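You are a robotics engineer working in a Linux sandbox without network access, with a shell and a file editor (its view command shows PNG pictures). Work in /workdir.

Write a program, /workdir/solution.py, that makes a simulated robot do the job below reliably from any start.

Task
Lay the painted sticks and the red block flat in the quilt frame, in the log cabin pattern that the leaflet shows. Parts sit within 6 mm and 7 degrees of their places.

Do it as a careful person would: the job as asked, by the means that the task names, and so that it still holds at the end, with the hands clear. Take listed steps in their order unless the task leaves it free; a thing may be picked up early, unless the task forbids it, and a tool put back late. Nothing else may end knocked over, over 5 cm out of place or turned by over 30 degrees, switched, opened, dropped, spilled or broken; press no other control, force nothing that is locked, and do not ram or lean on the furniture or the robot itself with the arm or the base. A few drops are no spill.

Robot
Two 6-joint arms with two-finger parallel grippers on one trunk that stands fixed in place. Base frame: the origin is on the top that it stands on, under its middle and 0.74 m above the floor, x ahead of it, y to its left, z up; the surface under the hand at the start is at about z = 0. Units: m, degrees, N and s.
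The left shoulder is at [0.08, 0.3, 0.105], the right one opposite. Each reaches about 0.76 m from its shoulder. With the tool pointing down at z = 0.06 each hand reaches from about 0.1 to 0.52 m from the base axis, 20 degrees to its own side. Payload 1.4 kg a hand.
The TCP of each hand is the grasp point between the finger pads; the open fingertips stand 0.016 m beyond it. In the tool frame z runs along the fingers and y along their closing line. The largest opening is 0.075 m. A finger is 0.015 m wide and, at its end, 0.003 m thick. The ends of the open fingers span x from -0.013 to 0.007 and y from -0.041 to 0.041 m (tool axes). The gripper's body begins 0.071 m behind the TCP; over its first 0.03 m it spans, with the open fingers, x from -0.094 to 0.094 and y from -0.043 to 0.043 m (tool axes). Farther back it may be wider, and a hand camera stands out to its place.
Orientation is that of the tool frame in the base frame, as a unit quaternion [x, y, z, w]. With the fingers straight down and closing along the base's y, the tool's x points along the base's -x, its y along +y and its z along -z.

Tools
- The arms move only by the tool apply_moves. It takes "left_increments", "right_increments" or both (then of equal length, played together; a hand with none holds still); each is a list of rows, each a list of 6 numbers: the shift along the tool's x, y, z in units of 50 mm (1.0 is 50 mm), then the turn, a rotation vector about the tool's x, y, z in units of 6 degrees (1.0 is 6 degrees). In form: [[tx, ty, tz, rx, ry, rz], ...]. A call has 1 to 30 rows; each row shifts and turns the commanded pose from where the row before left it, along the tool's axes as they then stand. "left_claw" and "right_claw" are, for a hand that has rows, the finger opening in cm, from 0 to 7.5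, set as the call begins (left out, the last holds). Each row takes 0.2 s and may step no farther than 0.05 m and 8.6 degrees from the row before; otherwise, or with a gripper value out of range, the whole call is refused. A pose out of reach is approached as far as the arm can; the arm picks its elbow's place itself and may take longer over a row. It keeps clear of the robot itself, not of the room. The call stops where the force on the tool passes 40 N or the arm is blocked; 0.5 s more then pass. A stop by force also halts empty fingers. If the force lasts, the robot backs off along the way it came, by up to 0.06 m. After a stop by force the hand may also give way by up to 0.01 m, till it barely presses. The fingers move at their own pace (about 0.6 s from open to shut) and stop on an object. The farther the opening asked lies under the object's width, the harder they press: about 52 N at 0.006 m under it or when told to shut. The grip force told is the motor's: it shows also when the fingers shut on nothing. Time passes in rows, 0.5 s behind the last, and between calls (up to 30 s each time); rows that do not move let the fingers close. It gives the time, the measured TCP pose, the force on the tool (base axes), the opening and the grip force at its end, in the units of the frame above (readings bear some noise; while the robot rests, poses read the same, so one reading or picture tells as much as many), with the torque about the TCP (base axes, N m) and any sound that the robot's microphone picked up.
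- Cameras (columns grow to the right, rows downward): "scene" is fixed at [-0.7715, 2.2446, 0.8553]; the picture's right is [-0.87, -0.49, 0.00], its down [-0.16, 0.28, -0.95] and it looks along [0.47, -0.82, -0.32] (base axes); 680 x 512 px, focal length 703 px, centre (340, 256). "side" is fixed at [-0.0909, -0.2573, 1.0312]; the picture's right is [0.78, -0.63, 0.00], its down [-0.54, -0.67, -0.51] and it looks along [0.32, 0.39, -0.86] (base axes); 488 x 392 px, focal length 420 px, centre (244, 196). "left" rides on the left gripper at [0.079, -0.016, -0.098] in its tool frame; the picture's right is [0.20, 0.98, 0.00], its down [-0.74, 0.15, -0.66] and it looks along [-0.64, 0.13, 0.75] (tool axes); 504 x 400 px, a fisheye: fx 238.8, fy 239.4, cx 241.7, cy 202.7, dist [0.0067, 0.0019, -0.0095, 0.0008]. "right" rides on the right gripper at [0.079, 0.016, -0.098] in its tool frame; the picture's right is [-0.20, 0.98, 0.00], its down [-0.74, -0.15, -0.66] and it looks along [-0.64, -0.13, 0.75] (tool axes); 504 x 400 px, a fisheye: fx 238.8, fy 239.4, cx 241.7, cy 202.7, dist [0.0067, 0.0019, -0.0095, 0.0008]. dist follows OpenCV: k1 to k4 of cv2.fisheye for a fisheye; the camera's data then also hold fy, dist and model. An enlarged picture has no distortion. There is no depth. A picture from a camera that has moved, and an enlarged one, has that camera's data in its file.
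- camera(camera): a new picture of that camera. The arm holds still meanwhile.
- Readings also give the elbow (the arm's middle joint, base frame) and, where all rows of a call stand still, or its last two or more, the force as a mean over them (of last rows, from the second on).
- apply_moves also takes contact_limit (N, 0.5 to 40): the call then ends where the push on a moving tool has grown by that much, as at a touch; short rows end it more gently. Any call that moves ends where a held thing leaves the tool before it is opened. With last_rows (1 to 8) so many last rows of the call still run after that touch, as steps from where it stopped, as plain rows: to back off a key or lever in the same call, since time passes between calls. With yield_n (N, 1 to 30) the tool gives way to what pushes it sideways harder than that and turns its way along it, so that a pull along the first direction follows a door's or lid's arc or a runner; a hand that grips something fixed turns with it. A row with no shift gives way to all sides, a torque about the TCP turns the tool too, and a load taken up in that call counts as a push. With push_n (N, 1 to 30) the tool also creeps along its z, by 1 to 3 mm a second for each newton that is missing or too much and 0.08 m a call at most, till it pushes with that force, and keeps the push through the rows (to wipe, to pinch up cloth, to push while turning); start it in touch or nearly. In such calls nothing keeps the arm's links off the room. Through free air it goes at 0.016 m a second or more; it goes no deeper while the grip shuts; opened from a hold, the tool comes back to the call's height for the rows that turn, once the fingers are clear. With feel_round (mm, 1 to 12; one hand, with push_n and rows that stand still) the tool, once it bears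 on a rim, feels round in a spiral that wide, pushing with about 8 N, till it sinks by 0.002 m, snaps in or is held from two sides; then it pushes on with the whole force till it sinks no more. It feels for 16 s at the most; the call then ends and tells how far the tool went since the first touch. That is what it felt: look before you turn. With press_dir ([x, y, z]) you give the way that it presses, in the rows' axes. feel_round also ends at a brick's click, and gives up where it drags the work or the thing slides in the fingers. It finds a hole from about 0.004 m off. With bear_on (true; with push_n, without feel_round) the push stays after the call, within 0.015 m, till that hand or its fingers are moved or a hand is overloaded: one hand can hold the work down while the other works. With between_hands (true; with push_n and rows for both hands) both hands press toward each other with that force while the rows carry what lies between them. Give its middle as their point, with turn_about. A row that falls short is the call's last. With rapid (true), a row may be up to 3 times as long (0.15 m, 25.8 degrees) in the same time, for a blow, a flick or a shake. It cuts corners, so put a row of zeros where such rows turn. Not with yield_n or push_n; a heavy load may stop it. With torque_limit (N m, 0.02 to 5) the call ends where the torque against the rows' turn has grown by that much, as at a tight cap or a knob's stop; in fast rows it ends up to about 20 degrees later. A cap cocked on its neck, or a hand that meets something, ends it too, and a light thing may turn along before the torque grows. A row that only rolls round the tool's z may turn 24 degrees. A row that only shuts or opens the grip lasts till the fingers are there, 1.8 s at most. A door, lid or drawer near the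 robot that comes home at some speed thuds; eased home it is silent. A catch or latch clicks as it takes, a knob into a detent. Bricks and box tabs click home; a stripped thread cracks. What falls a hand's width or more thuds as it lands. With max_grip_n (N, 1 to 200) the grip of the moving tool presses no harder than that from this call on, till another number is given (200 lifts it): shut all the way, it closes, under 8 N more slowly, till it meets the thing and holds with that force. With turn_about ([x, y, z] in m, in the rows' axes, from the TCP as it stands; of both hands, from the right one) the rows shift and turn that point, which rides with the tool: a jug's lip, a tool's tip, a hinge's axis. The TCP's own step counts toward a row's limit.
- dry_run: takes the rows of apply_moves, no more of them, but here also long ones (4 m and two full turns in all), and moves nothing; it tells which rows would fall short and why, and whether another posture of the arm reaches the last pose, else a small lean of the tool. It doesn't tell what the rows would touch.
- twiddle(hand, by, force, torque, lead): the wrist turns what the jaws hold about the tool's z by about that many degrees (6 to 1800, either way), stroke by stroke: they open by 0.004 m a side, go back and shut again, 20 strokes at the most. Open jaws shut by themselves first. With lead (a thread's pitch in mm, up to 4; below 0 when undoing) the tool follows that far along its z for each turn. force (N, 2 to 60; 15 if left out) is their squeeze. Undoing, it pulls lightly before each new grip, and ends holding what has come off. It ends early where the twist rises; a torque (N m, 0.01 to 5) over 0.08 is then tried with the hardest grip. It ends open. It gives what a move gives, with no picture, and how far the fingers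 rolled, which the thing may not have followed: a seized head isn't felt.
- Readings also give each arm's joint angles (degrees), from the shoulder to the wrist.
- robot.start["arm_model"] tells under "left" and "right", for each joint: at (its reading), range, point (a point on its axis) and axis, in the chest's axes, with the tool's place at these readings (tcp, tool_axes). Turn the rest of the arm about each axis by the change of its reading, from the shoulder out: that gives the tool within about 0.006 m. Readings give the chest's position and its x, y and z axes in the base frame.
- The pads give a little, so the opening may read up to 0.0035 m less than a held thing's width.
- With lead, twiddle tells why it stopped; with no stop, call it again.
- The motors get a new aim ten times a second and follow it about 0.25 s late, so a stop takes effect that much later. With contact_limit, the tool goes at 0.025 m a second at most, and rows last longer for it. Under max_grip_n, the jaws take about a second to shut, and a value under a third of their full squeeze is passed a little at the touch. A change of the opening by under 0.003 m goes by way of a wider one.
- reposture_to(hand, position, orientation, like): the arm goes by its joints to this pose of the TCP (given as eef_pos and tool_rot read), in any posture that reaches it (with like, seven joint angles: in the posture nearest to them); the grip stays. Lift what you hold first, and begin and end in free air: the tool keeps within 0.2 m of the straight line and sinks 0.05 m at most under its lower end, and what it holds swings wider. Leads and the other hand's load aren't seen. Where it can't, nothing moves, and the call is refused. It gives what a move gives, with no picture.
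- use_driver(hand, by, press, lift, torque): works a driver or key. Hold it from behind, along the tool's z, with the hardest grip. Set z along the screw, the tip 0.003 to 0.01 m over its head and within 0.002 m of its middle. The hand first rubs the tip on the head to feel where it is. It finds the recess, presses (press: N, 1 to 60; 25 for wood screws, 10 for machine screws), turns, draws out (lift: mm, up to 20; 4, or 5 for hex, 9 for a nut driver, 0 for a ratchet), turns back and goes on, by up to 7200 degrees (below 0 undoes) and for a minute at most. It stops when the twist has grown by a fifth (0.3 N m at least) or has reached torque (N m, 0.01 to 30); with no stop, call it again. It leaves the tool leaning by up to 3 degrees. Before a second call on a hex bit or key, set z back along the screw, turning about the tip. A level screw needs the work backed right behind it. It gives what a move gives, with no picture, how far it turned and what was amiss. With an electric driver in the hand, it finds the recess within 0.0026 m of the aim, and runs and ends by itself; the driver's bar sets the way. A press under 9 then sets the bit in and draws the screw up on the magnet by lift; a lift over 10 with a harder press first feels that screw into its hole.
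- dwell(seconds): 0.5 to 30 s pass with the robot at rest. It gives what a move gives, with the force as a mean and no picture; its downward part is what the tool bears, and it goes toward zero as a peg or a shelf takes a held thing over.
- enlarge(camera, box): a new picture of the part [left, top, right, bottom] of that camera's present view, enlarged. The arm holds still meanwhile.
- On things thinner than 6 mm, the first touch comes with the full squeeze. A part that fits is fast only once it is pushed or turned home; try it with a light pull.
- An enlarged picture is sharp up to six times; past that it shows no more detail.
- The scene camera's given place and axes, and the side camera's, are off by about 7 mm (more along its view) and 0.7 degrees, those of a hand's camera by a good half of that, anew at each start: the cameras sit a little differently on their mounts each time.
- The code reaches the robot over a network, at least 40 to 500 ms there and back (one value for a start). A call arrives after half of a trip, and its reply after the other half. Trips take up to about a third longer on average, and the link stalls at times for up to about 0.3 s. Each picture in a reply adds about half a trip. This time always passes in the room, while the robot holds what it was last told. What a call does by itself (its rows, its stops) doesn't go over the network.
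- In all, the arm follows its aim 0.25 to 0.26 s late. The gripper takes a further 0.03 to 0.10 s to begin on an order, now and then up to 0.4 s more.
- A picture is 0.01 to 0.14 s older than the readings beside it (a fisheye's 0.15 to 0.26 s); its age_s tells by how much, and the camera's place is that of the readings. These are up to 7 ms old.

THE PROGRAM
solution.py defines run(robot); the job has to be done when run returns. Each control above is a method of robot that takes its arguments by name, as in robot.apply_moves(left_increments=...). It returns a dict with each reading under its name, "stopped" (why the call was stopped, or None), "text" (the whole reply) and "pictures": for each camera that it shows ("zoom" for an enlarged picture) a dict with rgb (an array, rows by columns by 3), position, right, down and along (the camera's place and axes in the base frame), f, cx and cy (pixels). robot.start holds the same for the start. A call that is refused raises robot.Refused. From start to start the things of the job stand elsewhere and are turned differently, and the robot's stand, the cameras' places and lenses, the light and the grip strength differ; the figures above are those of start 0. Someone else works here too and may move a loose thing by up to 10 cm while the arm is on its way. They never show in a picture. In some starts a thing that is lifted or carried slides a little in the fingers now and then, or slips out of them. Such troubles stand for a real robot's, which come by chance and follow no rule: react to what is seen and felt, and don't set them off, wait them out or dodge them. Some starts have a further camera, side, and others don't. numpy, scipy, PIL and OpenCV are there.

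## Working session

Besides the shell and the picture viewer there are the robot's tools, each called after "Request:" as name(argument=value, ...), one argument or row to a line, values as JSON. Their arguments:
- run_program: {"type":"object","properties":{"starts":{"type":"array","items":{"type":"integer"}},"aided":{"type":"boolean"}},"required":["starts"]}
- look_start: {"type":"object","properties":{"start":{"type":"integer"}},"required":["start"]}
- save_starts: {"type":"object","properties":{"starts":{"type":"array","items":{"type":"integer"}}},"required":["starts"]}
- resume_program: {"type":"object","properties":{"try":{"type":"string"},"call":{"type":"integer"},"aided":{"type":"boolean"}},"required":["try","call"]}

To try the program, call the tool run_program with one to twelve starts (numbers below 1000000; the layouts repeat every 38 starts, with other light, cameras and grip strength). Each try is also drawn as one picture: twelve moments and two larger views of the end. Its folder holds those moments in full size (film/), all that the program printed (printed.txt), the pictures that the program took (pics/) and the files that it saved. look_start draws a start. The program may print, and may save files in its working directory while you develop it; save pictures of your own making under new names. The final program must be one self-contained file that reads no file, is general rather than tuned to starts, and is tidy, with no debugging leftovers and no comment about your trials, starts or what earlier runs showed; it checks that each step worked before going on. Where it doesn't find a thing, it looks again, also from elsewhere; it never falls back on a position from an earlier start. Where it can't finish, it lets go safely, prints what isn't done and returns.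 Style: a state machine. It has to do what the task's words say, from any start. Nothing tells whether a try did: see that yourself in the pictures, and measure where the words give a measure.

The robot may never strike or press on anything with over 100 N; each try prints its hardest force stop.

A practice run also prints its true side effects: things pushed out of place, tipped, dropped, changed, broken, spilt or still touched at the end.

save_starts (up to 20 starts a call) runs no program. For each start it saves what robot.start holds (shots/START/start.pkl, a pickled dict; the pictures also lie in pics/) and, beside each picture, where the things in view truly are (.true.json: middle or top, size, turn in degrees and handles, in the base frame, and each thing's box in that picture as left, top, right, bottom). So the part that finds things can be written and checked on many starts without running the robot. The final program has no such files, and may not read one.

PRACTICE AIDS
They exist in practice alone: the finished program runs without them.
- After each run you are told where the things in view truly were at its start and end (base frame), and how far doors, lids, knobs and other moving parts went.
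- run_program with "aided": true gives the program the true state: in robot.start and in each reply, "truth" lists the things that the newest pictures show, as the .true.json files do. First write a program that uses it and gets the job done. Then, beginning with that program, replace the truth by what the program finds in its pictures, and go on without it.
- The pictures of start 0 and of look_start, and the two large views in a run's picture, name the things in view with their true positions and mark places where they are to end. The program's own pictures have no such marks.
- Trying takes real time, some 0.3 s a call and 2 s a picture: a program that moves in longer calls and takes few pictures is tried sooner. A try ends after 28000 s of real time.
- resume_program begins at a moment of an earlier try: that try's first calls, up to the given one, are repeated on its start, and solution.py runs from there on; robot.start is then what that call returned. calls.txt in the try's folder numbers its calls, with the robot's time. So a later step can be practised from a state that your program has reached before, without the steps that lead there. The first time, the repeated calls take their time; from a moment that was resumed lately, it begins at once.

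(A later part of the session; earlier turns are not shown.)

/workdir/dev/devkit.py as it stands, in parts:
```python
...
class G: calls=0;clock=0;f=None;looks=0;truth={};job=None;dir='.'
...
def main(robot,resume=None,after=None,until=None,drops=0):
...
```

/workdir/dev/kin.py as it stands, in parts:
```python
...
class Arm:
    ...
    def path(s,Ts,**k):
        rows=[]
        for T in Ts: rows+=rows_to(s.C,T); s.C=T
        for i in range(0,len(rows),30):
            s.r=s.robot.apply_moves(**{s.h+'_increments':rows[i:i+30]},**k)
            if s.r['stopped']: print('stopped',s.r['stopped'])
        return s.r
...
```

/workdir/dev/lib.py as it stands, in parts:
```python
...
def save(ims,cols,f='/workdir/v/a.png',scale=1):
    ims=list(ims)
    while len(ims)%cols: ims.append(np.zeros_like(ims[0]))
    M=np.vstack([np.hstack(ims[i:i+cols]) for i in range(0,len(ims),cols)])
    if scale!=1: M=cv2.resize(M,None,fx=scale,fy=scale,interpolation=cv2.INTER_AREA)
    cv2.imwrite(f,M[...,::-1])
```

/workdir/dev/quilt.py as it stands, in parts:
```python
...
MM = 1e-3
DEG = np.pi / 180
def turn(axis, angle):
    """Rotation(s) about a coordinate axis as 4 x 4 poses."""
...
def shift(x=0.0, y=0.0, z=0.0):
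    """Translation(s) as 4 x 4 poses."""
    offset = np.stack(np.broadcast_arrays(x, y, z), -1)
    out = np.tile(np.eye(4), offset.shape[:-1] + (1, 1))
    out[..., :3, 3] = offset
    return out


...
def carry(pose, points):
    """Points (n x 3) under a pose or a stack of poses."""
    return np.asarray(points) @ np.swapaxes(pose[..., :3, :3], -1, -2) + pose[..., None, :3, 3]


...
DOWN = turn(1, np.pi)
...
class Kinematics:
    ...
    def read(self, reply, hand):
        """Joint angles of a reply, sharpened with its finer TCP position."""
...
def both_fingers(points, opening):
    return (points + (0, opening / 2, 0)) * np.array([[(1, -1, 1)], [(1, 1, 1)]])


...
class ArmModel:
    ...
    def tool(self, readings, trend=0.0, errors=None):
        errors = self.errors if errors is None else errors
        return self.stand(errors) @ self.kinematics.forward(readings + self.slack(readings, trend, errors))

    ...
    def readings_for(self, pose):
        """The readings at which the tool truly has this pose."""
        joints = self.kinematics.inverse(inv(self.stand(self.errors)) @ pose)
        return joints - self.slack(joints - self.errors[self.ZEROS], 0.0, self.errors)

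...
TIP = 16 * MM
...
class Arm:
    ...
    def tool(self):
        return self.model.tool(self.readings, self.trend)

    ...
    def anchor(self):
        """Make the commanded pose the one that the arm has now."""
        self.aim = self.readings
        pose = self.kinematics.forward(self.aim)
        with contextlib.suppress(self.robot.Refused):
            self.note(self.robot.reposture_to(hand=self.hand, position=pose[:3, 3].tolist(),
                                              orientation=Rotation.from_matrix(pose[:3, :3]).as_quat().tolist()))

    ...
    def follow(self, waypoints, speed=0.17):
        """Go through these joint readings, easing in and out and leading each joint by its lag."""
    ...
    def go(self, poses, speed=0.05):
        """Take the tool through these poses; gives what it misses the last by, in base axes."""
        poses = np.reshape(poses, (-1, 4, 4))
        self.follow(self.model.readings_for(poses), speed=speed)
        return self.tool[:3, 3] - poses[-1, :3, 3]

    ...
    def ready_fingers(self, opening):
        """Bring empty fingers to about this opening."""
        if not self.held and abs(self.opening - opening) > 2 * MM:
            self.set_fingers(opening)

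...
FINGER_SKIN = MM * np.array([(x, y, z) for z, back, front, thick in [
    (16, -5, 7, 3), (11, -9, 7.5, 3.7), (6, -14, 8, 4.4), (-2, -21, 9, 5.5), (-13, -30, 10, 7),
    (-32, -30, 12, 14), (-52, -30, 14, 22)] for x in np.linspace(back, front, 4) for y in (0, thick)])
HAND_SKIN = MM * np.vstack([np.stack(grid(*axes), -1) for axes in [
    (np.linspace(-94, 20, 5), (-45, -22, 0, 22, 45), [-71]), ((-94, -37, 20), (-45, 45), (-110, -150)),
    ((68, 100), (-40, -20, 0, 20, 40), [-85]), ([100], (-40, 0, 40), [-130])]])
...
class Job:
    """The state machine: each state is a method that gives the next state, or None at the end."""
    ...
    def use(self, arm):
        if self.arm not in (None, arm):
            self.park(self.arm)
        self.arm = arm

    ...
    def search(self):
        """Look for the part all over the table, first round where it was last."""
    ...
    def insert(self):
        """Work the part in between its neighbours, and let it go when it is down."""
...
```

```bash
cd /workdir; for s in 114 152 38 76; do echo == $s; grep -nE "APPROACH red|DRAG red|truth|tug|fingers|TROUBLE|go .*(grasp|settle)" runs/032_start$s/log.txt | head -34 | cut -c1-190; done
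```

```text
== 114
49:119 t=214 cpu=137 DRAG red block at [652.7 552.1  12.9] yaw 53
50:   fingers 122 0.0 -> 0.0
51:   tug left move [643.  524.5 632.3 603.8] lean [49.1 49.1 49.1 49.1 49.1 49.1]
52:   fingers 125 75.0 -> 75.0
56:   fingers 132 0.0 -> 0.0
61:   fingers 138 75.0 -> 74.9
63:   truth ([0.668, 0.57, 0.009], -145.0, 0)
66:   fingers 142 62.6 -> 63.1
67:   fingers 144 42.6 -> 42.9
68:145 t=282 cpu=144 APPROACH red block at [666.5 566.3   9.1] yaw 34 left RELAY grasp [-10.    5.9  17. ] z [0.64, -0.38, -0.67] open 63
69:   fingers 146 75.0 -> 74.9
72:   fingers 150 62.6 -> 62.8
73:   go 153 settle miss [-1.   2.8 -0.3] F [-6.4, -3.4, 0.0]
74:   go 154 settle miss [-1.5  2.  -2.7] F [4.8, 3.0, 1.4]
76:   go 155 settle miss [0.1 2.5 6.5] F [9.7, 4.9, 2.4]
78:   go 156 settle miss [-0.3  2.5  3.4] F [7.7, 4.0, 1.4]
79:   go 157 settle miss [-1.1  3.6  3.6] F [-1.7, -0.6, -1.0]
80:   go 158 settle miss [-0.1  2.1  1.2] F [-1.4, 0.2, -0.5]
81:   fingers 159 0.0 -> 0.0
82:   TROUBLE the fingers shut to 0 mm, which is not its width
88:   fingers 162 57.6 -> 57.3
89:   fingers 164 42.6 -> 42.3
90:165 t=313 cpu=147 APPROACH red block at [665.  566.5   9.5] yaw 34 left RELAY grasp [-10.3   5.9  17. ] z [0.64, -0.37, -0.67] open 58
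91:   fingers 166 75.0 -> 74.8
95:169 t=317 cpu=147 DRAG red block at [681.3 570.9  10. ] yaw 40
96:   TROUBLE no hand can get at it
101:170 t=325 cpu=153 DRAG red block at [681.3 570.9  10. ] yaw 40
102:   TROUBLE no hand can get at it
113:   TROUBLE it is not where it was thought
121:190 t=365 cpu=166 DRAG red block at [682.4 570.5  11. ] yaw 41
122:   TROUBLE no hand can get at it
127:191 t=375 cpu=174 DRAG red block at [682.4 570.5  11. ] yaw 41
128:   TROUBLE no hand can get at it
142:   fingers 209 47.6 -> 48.2
== 152
45:119 t=212 cpu=77 DRAG red block at [658.2 556.6  10.9] yaw 48
46:   fingers 122 0.0 -> 0.0
47:   tug left move [646.3 529.9 657.6 583.7] lean [46.5 49.7 53.  53.  53.  56.4]
48:   fingers 125 75.0 -> 74.9
50:   fingers 129 0.0 -> 0.2
53:   fingers 135 75.0 -> 75.4
55:   truth ([0.683, 0.588, 0.009], -149.0, 0)
58:138 t=272 cpu=84 DRAG red block at [682.2 583.9   9.4] yaw 30
59:   fingers 139 0.0 -> 0.0
60:   tug left move [708.6 593.7 583.1 559.9] lean [58.9 52.9 47.3 44.7 40.  38. ]
61:   fingers 142 75.0 -> 74.8
63:   fingers 147 0.0 -> 0.1
66:   fingers 153 75.0 -> 75.1
68:   truth ([0.652, 0.573, 0.009], -147.0, 0)
71:156 t=307 cpu=91 DRAG red block at [651.3 570.6   9.6] yaw 32
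72:   fingers 157 0.0 -> 0.0
73:   tug left move [666.2 547.1 623.4 614.7] lean [61.5 58.3 58.3 58.3 55.2 55.2]
74:   fingers 160 75.0 -> 74.7
76:   fingers 165 0.0 -> 0.1
79:   fingers 171 75.0 -> 74.7
81:   truth ([0.626, 0.612, 0.009], -144.0, 0)
84:   fingers 175 62.6 -> 62.8
85:   fingers 177 42.6 -> 42.9
86:178 t=350 cpu=100 APPROACH red block at [625.4 608.3   9.8] yaw 36 left RELAY grasp [-18.3   4.6  15.8] z [0.65, -0.29, -0.7] open 63
87:   fingers 179 75.0 -> 74.5
90:   fingers 183 62.6 -> 62.5
91:   go 186 settle miss [-1.7  3.4 -1.8] F [-6.4, -4.2, -0.9]
92:   go 187 settle miss [-1.7  3.2 -1.2] F [-5.2, -4.0, -1.9]
93:   go 188 settle miss [-1.6  3.1 -1.2] F [-4.7, -1.8, -0.8]
94:   go 189 settle miss [-1.7  3.   1.1] F [1.2, 1.3, 1.6]
95:   go 190 settle miss [-2.1  2.6  1. ] F [-3.4, -3.1, 1.6]
96:   go 191 settle miss [-1.9  3.   1.2] F [-8.0, -4.0, -1.0]
97:   fingers 192 0.0 -> 0.3
98:   TROUBLE the fingers shut to 0 mm, which is not its width
== 38
47:121 t=212 cpu=135 DRAG red block at [655.7 556.   11.4] yaw 48
48:   fingers 124 0.0 -> 0.0
49:   tug left move [643.7 529.3 641.  584.3] lean [49.1 49.1 49.1 49.1 49.1 49.1]
50:   fingers 127 75.0 -> 75.2
52:   fingers 131 0.0 -> 0.0
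55:   fingers 137 75.0 -> 74.7
59:   truth ([0.672, 0.575, 0.009], -150.0, 0)
62:141 t=270 cpu=140 DRAG red block at [671.1 570.6  10.5] yaw 29
63:   fingers 142 0.0 -> 0.2
64:   tug left move [651.  549.4 666.4 602.2] lean [55.  57.7 49.8 52.3 52.3 55. ]
65:   fingers 145 75.0 -> 75.1
67:   fingers 150 0.0 -> 0.3
70:   fingers 156 75.0 -> 74.9
76:   truth ([0.683, 0.58, 0.009], -159.0, 0)
79:163 t=306 cpu=147 DRAG red block at [682.2 578.2   9.6] yaw 21
80:   TROUBLE no hand can get at it
85:164 t=312 cpu=151 DRAG red block at [682.2 578.2   9.6] yaw 21
86:   TROUBLE no hand can get at it
91:165 t=319 cpu=158 DRAG red block at [682.2 578.2   9.6] yaw 21
92:   TROUBLE no hand can get at it
106:181 t=350 cpu=170 DRAG red block at [683.4 575.8   8.8] yaw 22
107:   TROUBLE no hand can get at it
112:182 t=362 cpu=177 DRAG red block at [683.4 575.8   8.8] yaw 22
113:   TROUBLE no hand can get at it
118:183 t=370 cpu=184 DRAG red block at [683.4 575.8   8.8] yaw 22
119:   TROUBLE no hand can get at it
133:200 t=402 cpu=197 DRAG red block at [682.7 574.7   8.8] yaw 22
134:   TROUBLE no hand can get at it
139:201 t=414 cpu=204 DRAG red block at [682.7 574.7   8.8] yaw 22
140:   TROUBLE no hand can get at it
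149:   fingers 206 0.0 -> 0.0
150:   tug left move [661.6 761.5 555.7 686. ] lean [60.8 53.  49.2 41.6 34.1 30.4]
151:   fingers 209 75.0 -> 75.0
155:   fingers 214 0.0 -> 0.2
== 76
47:119 t=208 cpu=138 DRAG red block at [657.6 557.1  11.2] yaw 46
48:   fingers 122 0.0 -> 0.0
49:   tug left move [644.7 530.9 643.8 585.9] lean [49.1 49.1 52.5 52.5 49.1 52.5]
50:   fingers 125 75.0 -> 74.7
52:   fingers 129 0.0 -> 0.0
55:   fingers 135 75.0 -> 75.0
57:   truth ([0.673, 0.573, 0.009], -151.0, 0)
60:138 t=264 cpu=144 DRAG red block at [671.8 570.1   9.4] yaw 28
61:   TROUBLE no hand can get at it
66:139 t=270 cpu=149 DRAG red block at [671.8 570.1   9.4] yaw 28
67:   fingers 140 0.0 -> 0.0
68:   tug left move [651.6 549.  667.3 574.5] lean [59.3 59.3 59.3 62.4 62.4 62.4]
69:   fingers 143 75.0 -> 75.0
71:   fingers 147 0.0 -> 0.0
74:   fingers 153 75.0 -> 75.0
76:   truth ([0.688, 0.582, 0.009], -161.0, 0)
79:156 t=296 cpu=156 DRAG red block at [687.  578.6   8.8] yaw 19
80:   TROUBLE no hand can get at it
85:157 t=302 cpu=161 DRAG red block at [687.  578.6   8.8] yaw 19
86:   fingers 158 0.0 -> 0.0
87:   tug left move [686.5 607.8 680.8 578.4] lean [57.5 57.5 54.7 54.7 54.7 54.7]
88:   fingers 161 75.0 -> 75.1
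90:   fingers 166 0.0 -> 0.0
93:   fingers 172 75.0 -> 74.8
95:   truth ([0.689, 0.578, 0.009], -161.0, 0)
98:175 t=335 cpu=170 DRAG red block at [686.9 578.4  11.2] yaw 21
99:   fingers 176 0.0 -> 0.0
100:   tug left move [714.6 583.8 585.2 570.8] lean [60.3 54.6 51.9 46.9 54.6 57.4]
101:   fingers 179 75.0 -> 74.8
105:   fingers 184 0.0 -> 0.0
108:   fingers 190 75.0 -> 74.7
110:   truth ([0.668, 0.572, 0.009], -160.0, 0)
113:   fingers 194 67.6 -> 67.6
114:   fingers 196 42.6 -> 42.7
```

```bash
cd /workdir; ls runs/032_start152 runs/032_start152/film | head -40; python - <<'E'
from PIL import Image
im=Image.open('start0/pics/000_scene.png');print(im.size)
E
ls pics | head; ls v | head -30
```

```text
runs/032_start152:
calls.txt
film
film.png
log.txt
moves.pkl
pics
printed.txt
solution.py
st

runs/032_start152/film:
00_0s.png
01_27s.png
02_52s.png
03_95s.png
04_129s.png
05_188s.png
06_256s.png
07_324s.png
08_402s.png
09_556s.png
10_690s.png
11_791s.png
(680, 512)
a.png
b.png
c.png
leaf.png
leaf0.png
leaf1.png
```

```bash
cd /workdir; python - <<'E'
from PIL import Image
a=Image.open('start0/pics/000_scene.png').convert('RGB')
b=Image.open('runs/032_start152/film/07_324s.png').convert('RGB');print(b.size)
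c=Image.open('runs/032_start152/film/06_256s.png').convert('RGB')
W=Image.new('RGB',(1400,1000));W.paste(a,(0,0));W.paste(b.resize((700,int(700*b.size[1]/b.size[0]))),(700,0));W.paste(c.resize((700,int(700*b.size[1]/b.size[0]))),(700,500));W.save('v/a.png')
E
```

```text
(640, 400)
```

View /workdir/v/a.png

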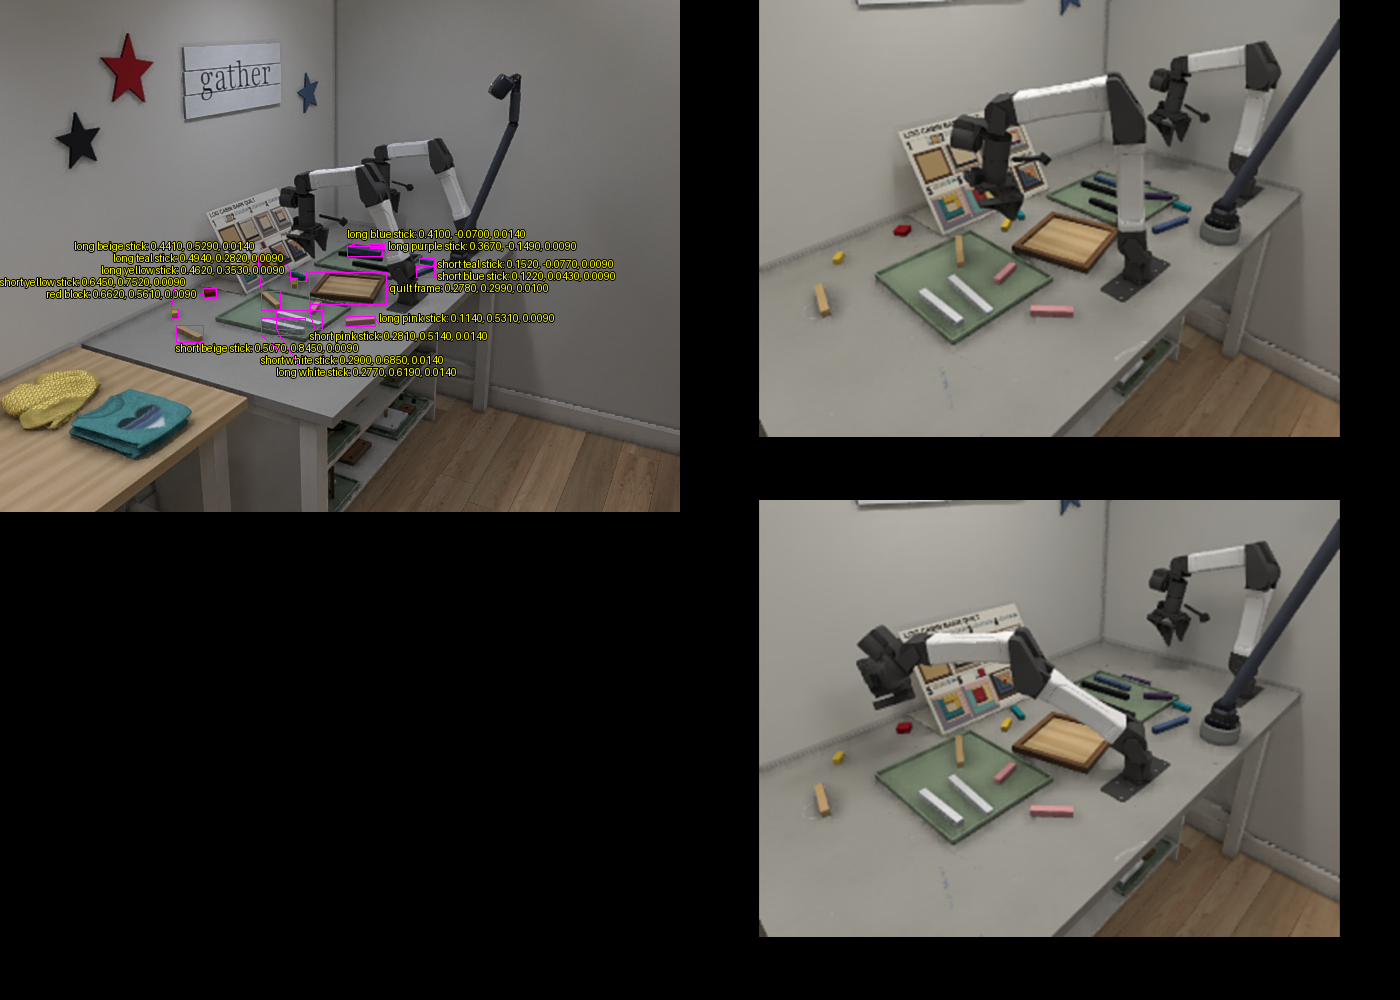

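```bash
cd /workdir; cat > solution.py <<'E'
import sys
sys.path.insert(0,'/workdir/dev')
import devkit
from devkit import *
def probe(self):
    arm=self.arms[1];self.use(arm)
    for roll,pitch in [(0,-35),(0,-44),(0,-47),(0,-50),(0,-53),(0,-56),(0,-60),(25,-47),(25,-53),(-25,-47),(-25,-53),(45,-50),(-45,-50),(90,-60),(90,-66),(90,-72),(-90,-66)]:
        T=shift(0.62,-0.3,0)@turn(1,pitch*DEG)@DOWN@turn(2,roll*DEG)@shift(z=-TIP)
        def lows(T): return [carry(T,s)[:,2].min()*1e3 for s in (both_fingers(FINGER_SKIN[:8],0.0).reshape(-1,3),both_fingers(FINGER_SKIN,0.0).reshape(-1,3),HAND_SKIN)]
        low=min(lows(T))*MM
        try:
            arm.ready_fingers(0.0)
            arm.follow(arm.model.readings_for(shift(z=0.025-low)@T)[None])
            out=[]
            for d in (4,-4,-8,-12,-16):
                arm.go(shift(z=d*MM-low)@T,speed=0.015)
                out.append((d,np.round(lows(arm.tool),1).tolist(),G.last['right_wrist_force'][2]))
                if arm.tool[2,3]-(shift(z=d*MM-low)@T)[2,3]>4*MM: break
            print(roll,pitch,'real pitch %.1f'%(np.arccos(-arm.tool[2,2])/DEG),out)
            arm.go(shift(z=0.03-low)@T)
        except Trouble as e: print(roll,pitch,e);arm.anchor()
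    return None
Job.choose=probe
def run(robot):
    devkit.main(robot)
E
```

```text
(no output)
```

Request:
run_program(
  starts=[38],
)

```text
start 38: the program ran to its end; ended at 466 s after 216 calls; force stops 0; side effects: none; picture: runs/033_start38/film.png
truly, at the start (base frame, m): quilt frame middle [0.278, 0.299, 0.01], turned 15.0 degrees; red block middle [0.662, 0.561, 0.009], turned -133.0 degrees; short yellow stick middle [0.645, 0.752, 0.009], turned 139.0 degrees; long yellow stick middle [0.462, 0.353, 0.009], turned 122.0 degrees; short teal stick middle [0.152, -0.077, 0.009], turned 176.0 degrees; long teal stick middle [0.494, 0.282, 0.009], turned 160.0 degrees; short pink stick middle [0.281, 0.514, 0.014], turned 106.0 degrees; long pink stick middle [0.114, 0.531, 0.009], turned 40.0 degrees; short purple stick middle [0.239, -0.082, 0.014], turned 33.0 degrees; long purple stick middle [0.367, -0.149, 0.009], turned -176.0 degrees; short beige stick middle [0.507, 0.845, 0.009], turned -14.0 degrees; long beige stick middle [0.441, 0.529, 0.014], turned -33.0 degrees; short blue stick middle [0.122, 0.043, 0.009], turned -106.0 degrees; long blue stick middle [0.41, -0.07, 0.014], turned 0.0 degrees; short white stick middle [0.29, 0.685, 0.014], turned 0.0 degrees; long white stick middle [0.277, 0.619, 0.014], turned 175.0 degrees
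truly, at the end (base frame, m): quilt frame middle [0.278, 0.299, 0.01], turned 15.0 degrees; red block middle [0.662, 0.561, 0.009], turned -133.0 degrees; short yellow stick middle [0.645, 0.752, 0.009], turned 139.0 degrees; long yellow stick middle [0.462, 0.353, 0.009], turned 122.0 degrees; short teal stick middle [0.152, -0.077, 0.009], turned 176.0 degrees; long teal stick middle [0.494, 0.282, 0.009], turned 160.0 degrees; short pink stick middle [0.281, 0.514, 0.014], turned 106.0 degrees; long pink stick middle [0.114, 0.531, 0.009], turned 40.0 degrees; short purple stick middle [0.239, -0.082, 0.014], turned 33.0 degrees; long purple stick middle [0.367, -0.149, 0.009], turned -176.0 degrees; short beige stick middle [0.507, 0.845, 0.009], turned -14.0 degrees; long beige stick middle [0.441, 0.529, 0.014], turned -33.0 degrees; short blue stick middle [0.122, 0.043, 0.009], turned -106.0 degrees; long blue stick middle [0.41, -0.07, 0.014], turned 0.0 degrees; short white stick middle [0.29, 0.685, 0.014], turned 0.0 degrees; long white stick middle [0.277, 0.619, 0.014], turned 175.0 degrees
0 -35 real pitch 35.4 [(4, [9.0, 9.0, 37.3], 2.1)]
0 -44 real pitch 44.4 [(4, [3.5, 3.5, 11.5], 2.0), (-4, [0.1, 0.1, 7.1], 0.9)]
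0 -47 real pitch 47.4 [(4, [5.5, 5.5, 6.9], 2.7), (-4, [-2.2, -2.2, -1.7], 2.0), (-8, [-2.9, -2.9, -3.2], 3.2)]
0 -50 real pitch 50.4 [(4, [12.2, 12.2, 5.8], 1.7), (-4, [2.2, 2.2, -3.9], 1.4), (-8, [2.5, 2.5, -5.0], 1.7)]
0 -53 real pitch 53.5 [(4, [19.7, 19.7, 6.3], 1.5), (-4, [10.5, 10.5, -3.1], 2.7), (-8, [10.1, 10.1, -4.8], 1.3)]
0 -56 real pitch 56.4 [(4, [26.0, 26.0, 5.8], 2.8), (-4, [17.5, 17.5, -2.9], 1.7), (-8, [17.2, 17.2, -4.5], 1.9)]
0 -60 real pitch 60.2 [(4, [36.0, 36.0, 5.6], 2.5), (-4, [26.2, 26.2, -3.3], 2.3), (-8, [25.9, 25.9, -4.8], 1.2), (-12, [20.3, 20.3, -10.4], 2.7), (-16, [18.1, 18.1, -12.4], 4.4)]
25 -47 real pitch 47.4 [(4, [8.9, 8.9, 5.1], 1.5), (-4, [2.0, 2.0, -2.9], 1.9), (-8, [0.2, 0.2, -5.5], 2.7), (-12, [-3.6, -3.6, -8.7], 2.2)]
25 -53 real pitch 53.6 [(4, [23.0, 23.0, 4.4], 2.2), (-4, [15.2, 15.2, -4.0], 2.2), (-8, [15.6, 15.6, -4.8], 1.8)]
-25 -47 real pitch 47.5 [(4, [9.0, 9.0, 4.4], 1.7), (-4, [1.8, 1.8, -2.7], 1.2), (-8, [1.2, 1.2, -4.3], 1.5)]
-25 -53 real pitch 53.3 [(4, [24.7, 24.7, 5.3], 1.6), (-4, [14.6, 14.6, -3.6], 2.3), (-8, [13.6, 13.6, -6.0], 0.5), (-12, [9.2, 9.2, -10.5], 1.5), (-16, [5.8, 5.8, -14.1], 2.3)]
45 -50 real pitch 51.1 [(4, [10.5, 10.5, 5.0], 2.2), (-4, [1.3, 1.3, -4.6], 2.5), (-8, [0.6, 0.6, -5.8], 1.3), (-12, [-3.4, -3.4, -9.9], 2.7), (-16, [-3.2, -3.2, -11.3], 3.8)]
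-45 -50 real pitch 50.8 [(4, [10.5, 10.5, 4.8], 2.1), (-4, [2.3, 2.3, -3.4], 2.2), (-8, [0.9, 0.9, -5.6], 1.7), (-12, [-3.1, -3.1, -9.2], 2.9), (-16, [-3.3, -3.3, -10.9], 3.9)]
90 -60 real pitch 60.3 [(4, [4.2, 4.2, 11.6], 3.0), (-4, [-3.0, -3.0, 4.1], 1.8), (-8, [-3.5, -3.5, 2.9], 2.8)]
90 -66 real pitch 66.9 [(4, [5.7, 5.7, 3.6], 2.7), (-4, [-1.5, -1.5, -3.6], 2.8), (-8, [-1.3, -1.3, -4.6], 3.7), (-12, [0.1, 0.1, -4.8], 4.3)]
90 -72 real pitch 73.0 [(4, [16.1, 16.1, 3.5], 2.0), (-4, [7.4, 7.4, -4.4], 2.1), (-8, [8.8, 8.8, -4.8], 3.6), (-12, [9.8, 9.8, -5.2], 5.7)]
-90 -66 real pitch 66.8 [(4, [7.2, 7.2, 4.7], 2.3), (-4, [-0.5, -0.5, -2.6], 2.5), (-8, [-2.6, -2.6, -5.4], 3.3), (-12, [-1.4, -1.4, -5.9], 3.6)]
```

```bash
cd /workdir; python - <<'E'
s=open('solution.py').read()
import re
a=s.index('[(0,-35)');b=s.index(':\n        T=')
s=s[:a]+'[(0,-40),(0,-53),(0,-57),(0,-62),(0,-68),(0,-75),(22,-58),(22,-68),(-22,-58),(-22,-68),(45,-58),(45,-68),(-45,-58),(-45,-68),(68,-62),(68,-70),(-68,-62),(-68,-70)]'+s[b:]
s=s.replace('(4,-4,-8,-12,-16)','(-6,-13,-20,-27,-34,-41)').replace('>4*MM: break','>10*MM: break')
s=s.replace("out.append((d,np.round(lows(arm.tool),1).tolist(),G.last['right_wrist_force'][2]))","out.append((d,np.round(lows(arm.tool)[1:],1).tolist(),G.last['right_wrist_force'][2]));last=arm.tool")
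s=s.replace("-arm.tool[2,2])/DEG),out)","-arm.tool[2,2])/DEG),out[-2:],np.round(last[2],4).tolist())")
open('solution.py','w').write(s)
E
cat solution.py
```

```text
import sys
sys.path.insert(0,'/workdir/dev')
import devkit
from devkit import *
def probe(self):
    arm=self.arms[1];self.use(arm)
    for roll,pitch in [(0,-40),(0,-53),(0,-57),(0,-62),(0,-68),(0,-75),(22,-58),(22,-68),(-22,-58),(-22,-68),(45,-58),(45,-68),(-45,-58),(-45,-68),(68,-62),(68,-70),(-68,-62),(-68,-70)]:
        T=shift(0.62,-0.3,0)@turn(1,pitch*DEG)@DOWN@turn(2,roll*DEG)@shift(z=-TIP)
        def lows(T): return [carry(T,s)[:,2].min()*1e3 for s in (both_fingers(FINGER_SKIN[:8],0.0).reshape(-1,3),both_fingers(FINGER_SKIN,0.0).reshape(-1,3),HAND_SKIN)]
        low=min(lows(T))*MM
        try:
            arm.ready_fingers(0.0)
            arm.follow(arm.model.readings_for(shift(z=0.025-low)@T)[None])
            out=[]
            for d in (-6,-13,-20,-27,-34,-41):
                arm.go(shift(z=d*MM-low)@T,speed=0.015)
                out.append((d,np.round(lows(arm.tool)[1:],1).tolist(),G.last['right_wrist_force'][2]));last=arm.tool
                if arm.tool[2,3]-(shift(z=d*MM-low)@T)[2,3]>10*MM: break
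            print(roll,pitch,'real pitch %.1f'%(np.arccos(-arm.tool[2,2])/DEG),out[-2:],np.round(last[2],4).tolist())
            arm.go(shift(z=0.03-low)@T)
        except Trouble as e: print(roll,pitch,e);arm.anchor()
    return None
Job.choose=probe
def run(robot):
    devkit.main(robot)
```

Request:
run_program(
  starts=[38],
)

```text
start 38: the program ran to its end; ended at 545 s after 244 calls; force stops 0; side effects: none; picture: runs/034_start38/film.png
truly, at the start (base frame, m): quilt frame middle [0.278, 0.299, 0.01], turned 15.0 degrees; red block middle [0.662, 0.561, 0.009], turned -133.0 degrees; short yellow stick middle [0.645, 0.752, 0.009], turned 139.0 degrees; long yellow stick middle [0.462, 0.353, 0.009], turned 122.0 degrees; short teal stick middle [0.152, -0.077, 0.009], turned 176.0 degrees; long teal stick middle [0.494, 0.282, 0.009], turned 160.0 degrees; short pink stick middle [0.281, 0.514, 0.014], turned 106.0 degrees; long pink stick middle [0.114, 0.531, 0.009], turned 40.0 degrees; short purple stick middle [0.239, -0.082, 0.014], turned 33.0 degrees; long purple stick middle [0.367, -0.149, 0.009], turned -176.0 degrees; short beige stick middle [0.507, 0.845, 0.009], turned -14.0 degrees; long beige stick middle [0.441, 0.529, 0.014], turned -33.0 degrees; short blue stick middle [0.122, 0.043, 0.009], turned -106.0 degrees; long blue stick middle [0.41, -0.07, 0.014], turned 0.0 degrees; short white stick middle [0.29, 0.685, 0.014], turned 0.0 degrees; long white stick middle [0.277, 0.619, 0.014], turned 175.0 degrees
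truly, at the end (base frame, m): quilt frame middle [0.278, 0.299, 0.01], turned 15.0 degrees; red block middle [0.662, 0.561, 0.009], turned -133.0 degrees; short yellow stick middle [0.645, 0.752, 0.009], turned 139.0 degrees; long yellow stick middle [0.462, 0.353, 0.009], turned 122.0 degrees; short teal stick middle [0.152, -0.077, 0.009], turned 176.0 degrees; long teal stick middle [0.494, 0.282, 0.009], turned 160.0 degrees; short pink stick middle [0.281, 0.514, 0.014], turned 106.0 degrees; long pink stick middle [0.114, 0.531, 0.009], turned 40.0 degrees; short purple stick middle [0.239, -0.082, 0.014], turned 33.0 degrees; long purple stick middle [0.367, -0.149, 0.009], turned -176.0 degrees; short beige stick middle [0.507, 0.845, 0.009], turned -14.0 degrees; long beige stick middle [0.441, 0.529, 0.014], turned -33.0 degrees; short blue stick middle [0.122, 0.043, 0.009], turned -106.0 degrees; long blue stick middle [0.41, -0.07, 0.014], turned 0.0 degrees; short white stick middle [0.29, 0.685, 0.014], turned 0.0 degrees; long white stick middle [0.277, 0.619, 0.014], turned 175.0 degrees
0 -40 real pitch 40.3 [(-13, [-3.6, 13.1], 5.6), (-20, [-4.1, 12.5], 8.6)] [-0.6472, 0.0043, -0.7623, 0.0126]
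0 -53 real pitch 53.3 [(-20, [-1.0, -15.1], 4.3), (-27, [-1.3, -15.5], 8.1)] [-0.8016, 0.0001, -0.5978, 0.0138]
0 -57 real pitch 57.1 [(-20, [9.5, -13.6], 6.2), (-27, [9.0, -14.1], 10.5)] [-0.8392, 0.0014, -0.5439, 0.0236]
0 -62 real pitch 61.7 [(-20, [22.2, -11.9], 7.5), (-27, [21.8, -12.3], 12.0)] [-0.8807, 0.0002, -0.4737, 0.0355]
0 -68 real pitch 67.8 [(-20, [37.9, -9.7], 10.1), (-27, [38.2, -9.7], 13.4)] [-0.9255, 0.0019, -0.3786, 0.0507]
0 -75 real pitch 76.7 [(-13, [58.9, -5.8], 6.0), (-20, [61.7, -5.6], 9.1)] [-0.9731, -0.0006, -0.2302, 0.0722]
22 -58 real pitch 58.6 [(-34, [1.7, -30.3], 4.1), (-41, [1.9, -30.8], 6.0)] [-0.7884, 0.3262, -0.5215, 0.0168]
22 -68 real pitch 69.7 [(-34, [29.0, -27.5], 4.9), (-41, [30.6, -28.2], 7.8)] [-0.8667, 0.3578, -0.3474, 0.0433]
-22 -58 real pitch 58.1 [(-27, [9.3, -21.8], 4.2), (-34, [9.2, -22.4], 8.7)] [-0.7833, -0.3274, -0.5285, 0.0241]
-22 -68 real pitch 69.1 [(-27, [37.9, -18.5], 6.1), (-34, [38.6, -18.8], 12.0)] [-0.8631, -0.3572, -0.357, 0.0514]
45 -58 real pitch 59.8 [(-34, [-3.3, -29.9], 2.6), (-41, [-3.7, -32.3], 4.5)] [-0.6119, 0.6098, -0.5037, 0.0105]
45 -68 real pitch 68.2 [(-34, [15.2, -32.4], 2.6), (-41, [8.8, -39.1], 3.0)] [-0.6567, 0.6564, -0.3714, 0.0213]
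-45 -58 real pitch 59.0 [(-27, [2.3, -23.5], 4.6), (-34, [2.5, -24.0], 6.4)] [-0.6003, -0.6119, -0.515, 0.0168]
-45 -68 real pitch 70.0 [(-27, [29.2, -20.0], 5.5), (-34, [31.3, -20.0], 7.7)] [-0.6555, -0.673, -0.3426, 0.0433]
68 -62 real pitch 64.5 [(-27, [-3.2, -20.8], 3.4), (-34, [-3.8, -22.7], 4.2)] [-0.3366, 0.8379, -0.4298, 0.0079]
68 -70 real pitch 72.3 [(-34, [1.6, -30.2], 3.1), (-41, [4.0, -31.4], 5.3)] [-0.3601, 0.882, -0.3039, 0.014]
-68 -62 real pitch 64.4 [(-27, [-3.3, -20.0], 5.0), (-34, [-3.7, -21.9], 5.9)] [-0.3322, -0.8383, -0.4323, 0.0081]
-68 -70 real pitch 72.7 [(-27, [13.1, -18.8], 5.0), (-34, [15.7, -18.7], 6.2)] [-0.3368, -0.8936, -0.2969, 0.0255]
```

```bash
cd /workdir/dev; python - <<'E'
import numpy as np,re
rows=[]
for l in open('/workdir/runs/034_start38/printed.txt'):
    m=re.search(r'\[([-\d.]+), ([-\d.]+), ([-\d.]+), ([-\d.]+)\]$',l.strip())
    if m: rows.append([float(x) for x in l.split()[:2]]+[float(x) for x in m.groups()])
R=np.array(rows);n=-R[:,2:5];h=R[:,5]*1e3+3.6
use=[1,2,3,4,5,6,7,8,9,12,13,17]
x=np.linalg.lstsq(np.c_[n,np.ones(len(n))][use],h[use],rcond=None)[0];print(x)
for r,nn,hh in zip(R,n,h): print(r[:2],'%.1f %.1f'%(hh,nn@x[:3]+x[3]))
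E
grep -n "HAND_SKIN\|FINGER_SKIN" ../src/*.py; sed -n 1,60p ../src/p50_calibration.py
```

```text
[  80.26401439   14.57884239 -120.79015454   25.07565337]
[  0. -40.] 16.2 -15.1
[  0. -53.] 17.4 17.2
[  0. -57.] 27.2 26.7
[  0. -62.] 39.1 38.5
[  0. -68.] 54.3 53.6
[  0. -75.] 75.8 75.4
[ 22. -58.] 20.4 20.6
[ 22. -68.] 46.9 47.5
[-22. -58.] 27.7 28.9
[-22. -68.] 55.0 56.4
[ 45. -58.] 14.1 4.5
[ 45. -68.] 24.9 23.4
[-45. -58.] 20.4 20.0
[-45. -68.] 46.9 46.1
[ 68. -62.] 11.5 -12.0
[ 68. -70.] 17.6 4.4
[-68. -62.] 11.7 11.7
[-68. -70.] 29.1 29.3
../src/p70_world.py:4:FINGER_SKIN = MM * np.array([(x, y, z) for z, back, front, thick in [
../src/p70_world.py:7:HAND_SKIN = MM * np.vstack([np.stack(grid(*axes), -1) for axes in [
../src/p70_world.py:121:        fingers = (FINGER_SKIN + openings * (0, 0.5, 0))[:, None] * np.array([[(1, -1, 1)], [(1, 1, 1)]])
../src/p70_world.py:125:        groups = [(carry(tools, fingers.reshape(len(tools), -1, 3)), 0.0), (carry(tools, HAND_SKIN), 5 * MM),
../src/p80_planning.py:156:                skin = carry(tools[free], both_fingers(FINGER_SKIN, opening).reshape(-1, 3))
../src/p80_planning.py:308:                skin = carry(stroke[0], both_fingers(FINGER_SKIN, opening))
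# --------------------------------------------------------------------------- calibration

# One finger in tool axes, from its inner face outward, and the housing behind both.
FINGER = MM * np.array([(7, 0, 16), (-5, 0, 16), (7, 3, 16), (-5, 3, 16), (10, 7, -13), (-30, 7, -13),
                        (14, 22, -52), (-30, 22, -52), (14, 0, -66), (-30, 0, -66), (14, 22, -66)])
HOUSING = MM * np.stack(grid((-20, 24), (-52, 0, 52), (-60, -150)), -1)
FINGER_APEX = MM * np.array([5.3, 1.7, 13.2])


def both_fingers(points, opening):
    return (points + (0, opening / 2, 0)) * np.array([[(1, -1, 1)], [(1, 1, 1)]])


@dataclass
class Shot:
    """A picture with the arm's readings, each joint's last direction, the finger opening,
    and the boxes of the robot that may hide things."""

    model: "ArmModel"
    rgb: np.ndarray
    readings: np.ndarray
    trend: np.ndarray
    opening: float
    screens: list

    def picture(self):
        model = self.model
        camera = model.tool(self.readings, self.trend) @ model.mount()
        return Picture(self.rgb, model.lens, camera, model.blind_spot(self.opening))


class ArmModel:
    """Where an arm's tool and camera truly are, given its motors' readings."""

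    ZEROS, MOUNT, SAG, PLAY, STAND = np.split(np.arange(29), [6, 12, 18, 24])
    USUAL = np.r_[np.zeros(12), DEG * np.array([0, 0.04, 0.04, 0.3, 0.45, 0]),
                  DEG * np.array([0.14, 0.04, 0.03, 0.03, 0.06, 0.14]), 0, 0, -3.5 * MM, 0, -0.85 * DEG]
    SPREAD = np.r_[DEG * np.array([0.7, 0.6, 1.2, 2.2, 2.2, 2.4]), [2.5 * MM] * 3, [0.3 * DEG] * 3,
                   DEG * np.array([0.01, 0.05, 0.2, 0.2, 0.3, 0.01]), [0.07 * DEG] * 6,
                   MM * np.array([7, 3, 2.5]), [0.25 * DEG] * 2]

    def __init__(self, start, hand):
        data = start["pictures"][hand]
        self.kinematics, self.lens = Kinematics(start, hand), Lens(data)
        camera = make_pose(data["position"], np.c_[data["right"], data["down"], data["along"]])
        self.given_mount = inv(self.kinematics.forward(self.kinematics.read(start, hand))) @ camera
        self.errors = self.USUAL.copy()
        self.fingertips = None
        rows, columns = data["rgb"].shape[:2]
        self.size = rows, columns
        self.border = self.lens.all_rays[..., 2] < np.cos(61 * DEG)

    def stand(self, errors):
        ahead, left, lift, roll, pitch = np.moveaxis(errors[..., self.STAND], -1, 0)
        x, y = self.kinematics.base
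        return shift(x + ahead, y + left, lift) @ turn(0, roll) @ turn(1, pitch) @ shift(-x, -y)

    def slack(self, joints, trend, errors):
        return (errors[..., self.ZEROS] + errors[..., self.SAG] * self.kinematics.load(joints)
                - errors[..., self.PLAY] * trend)
```

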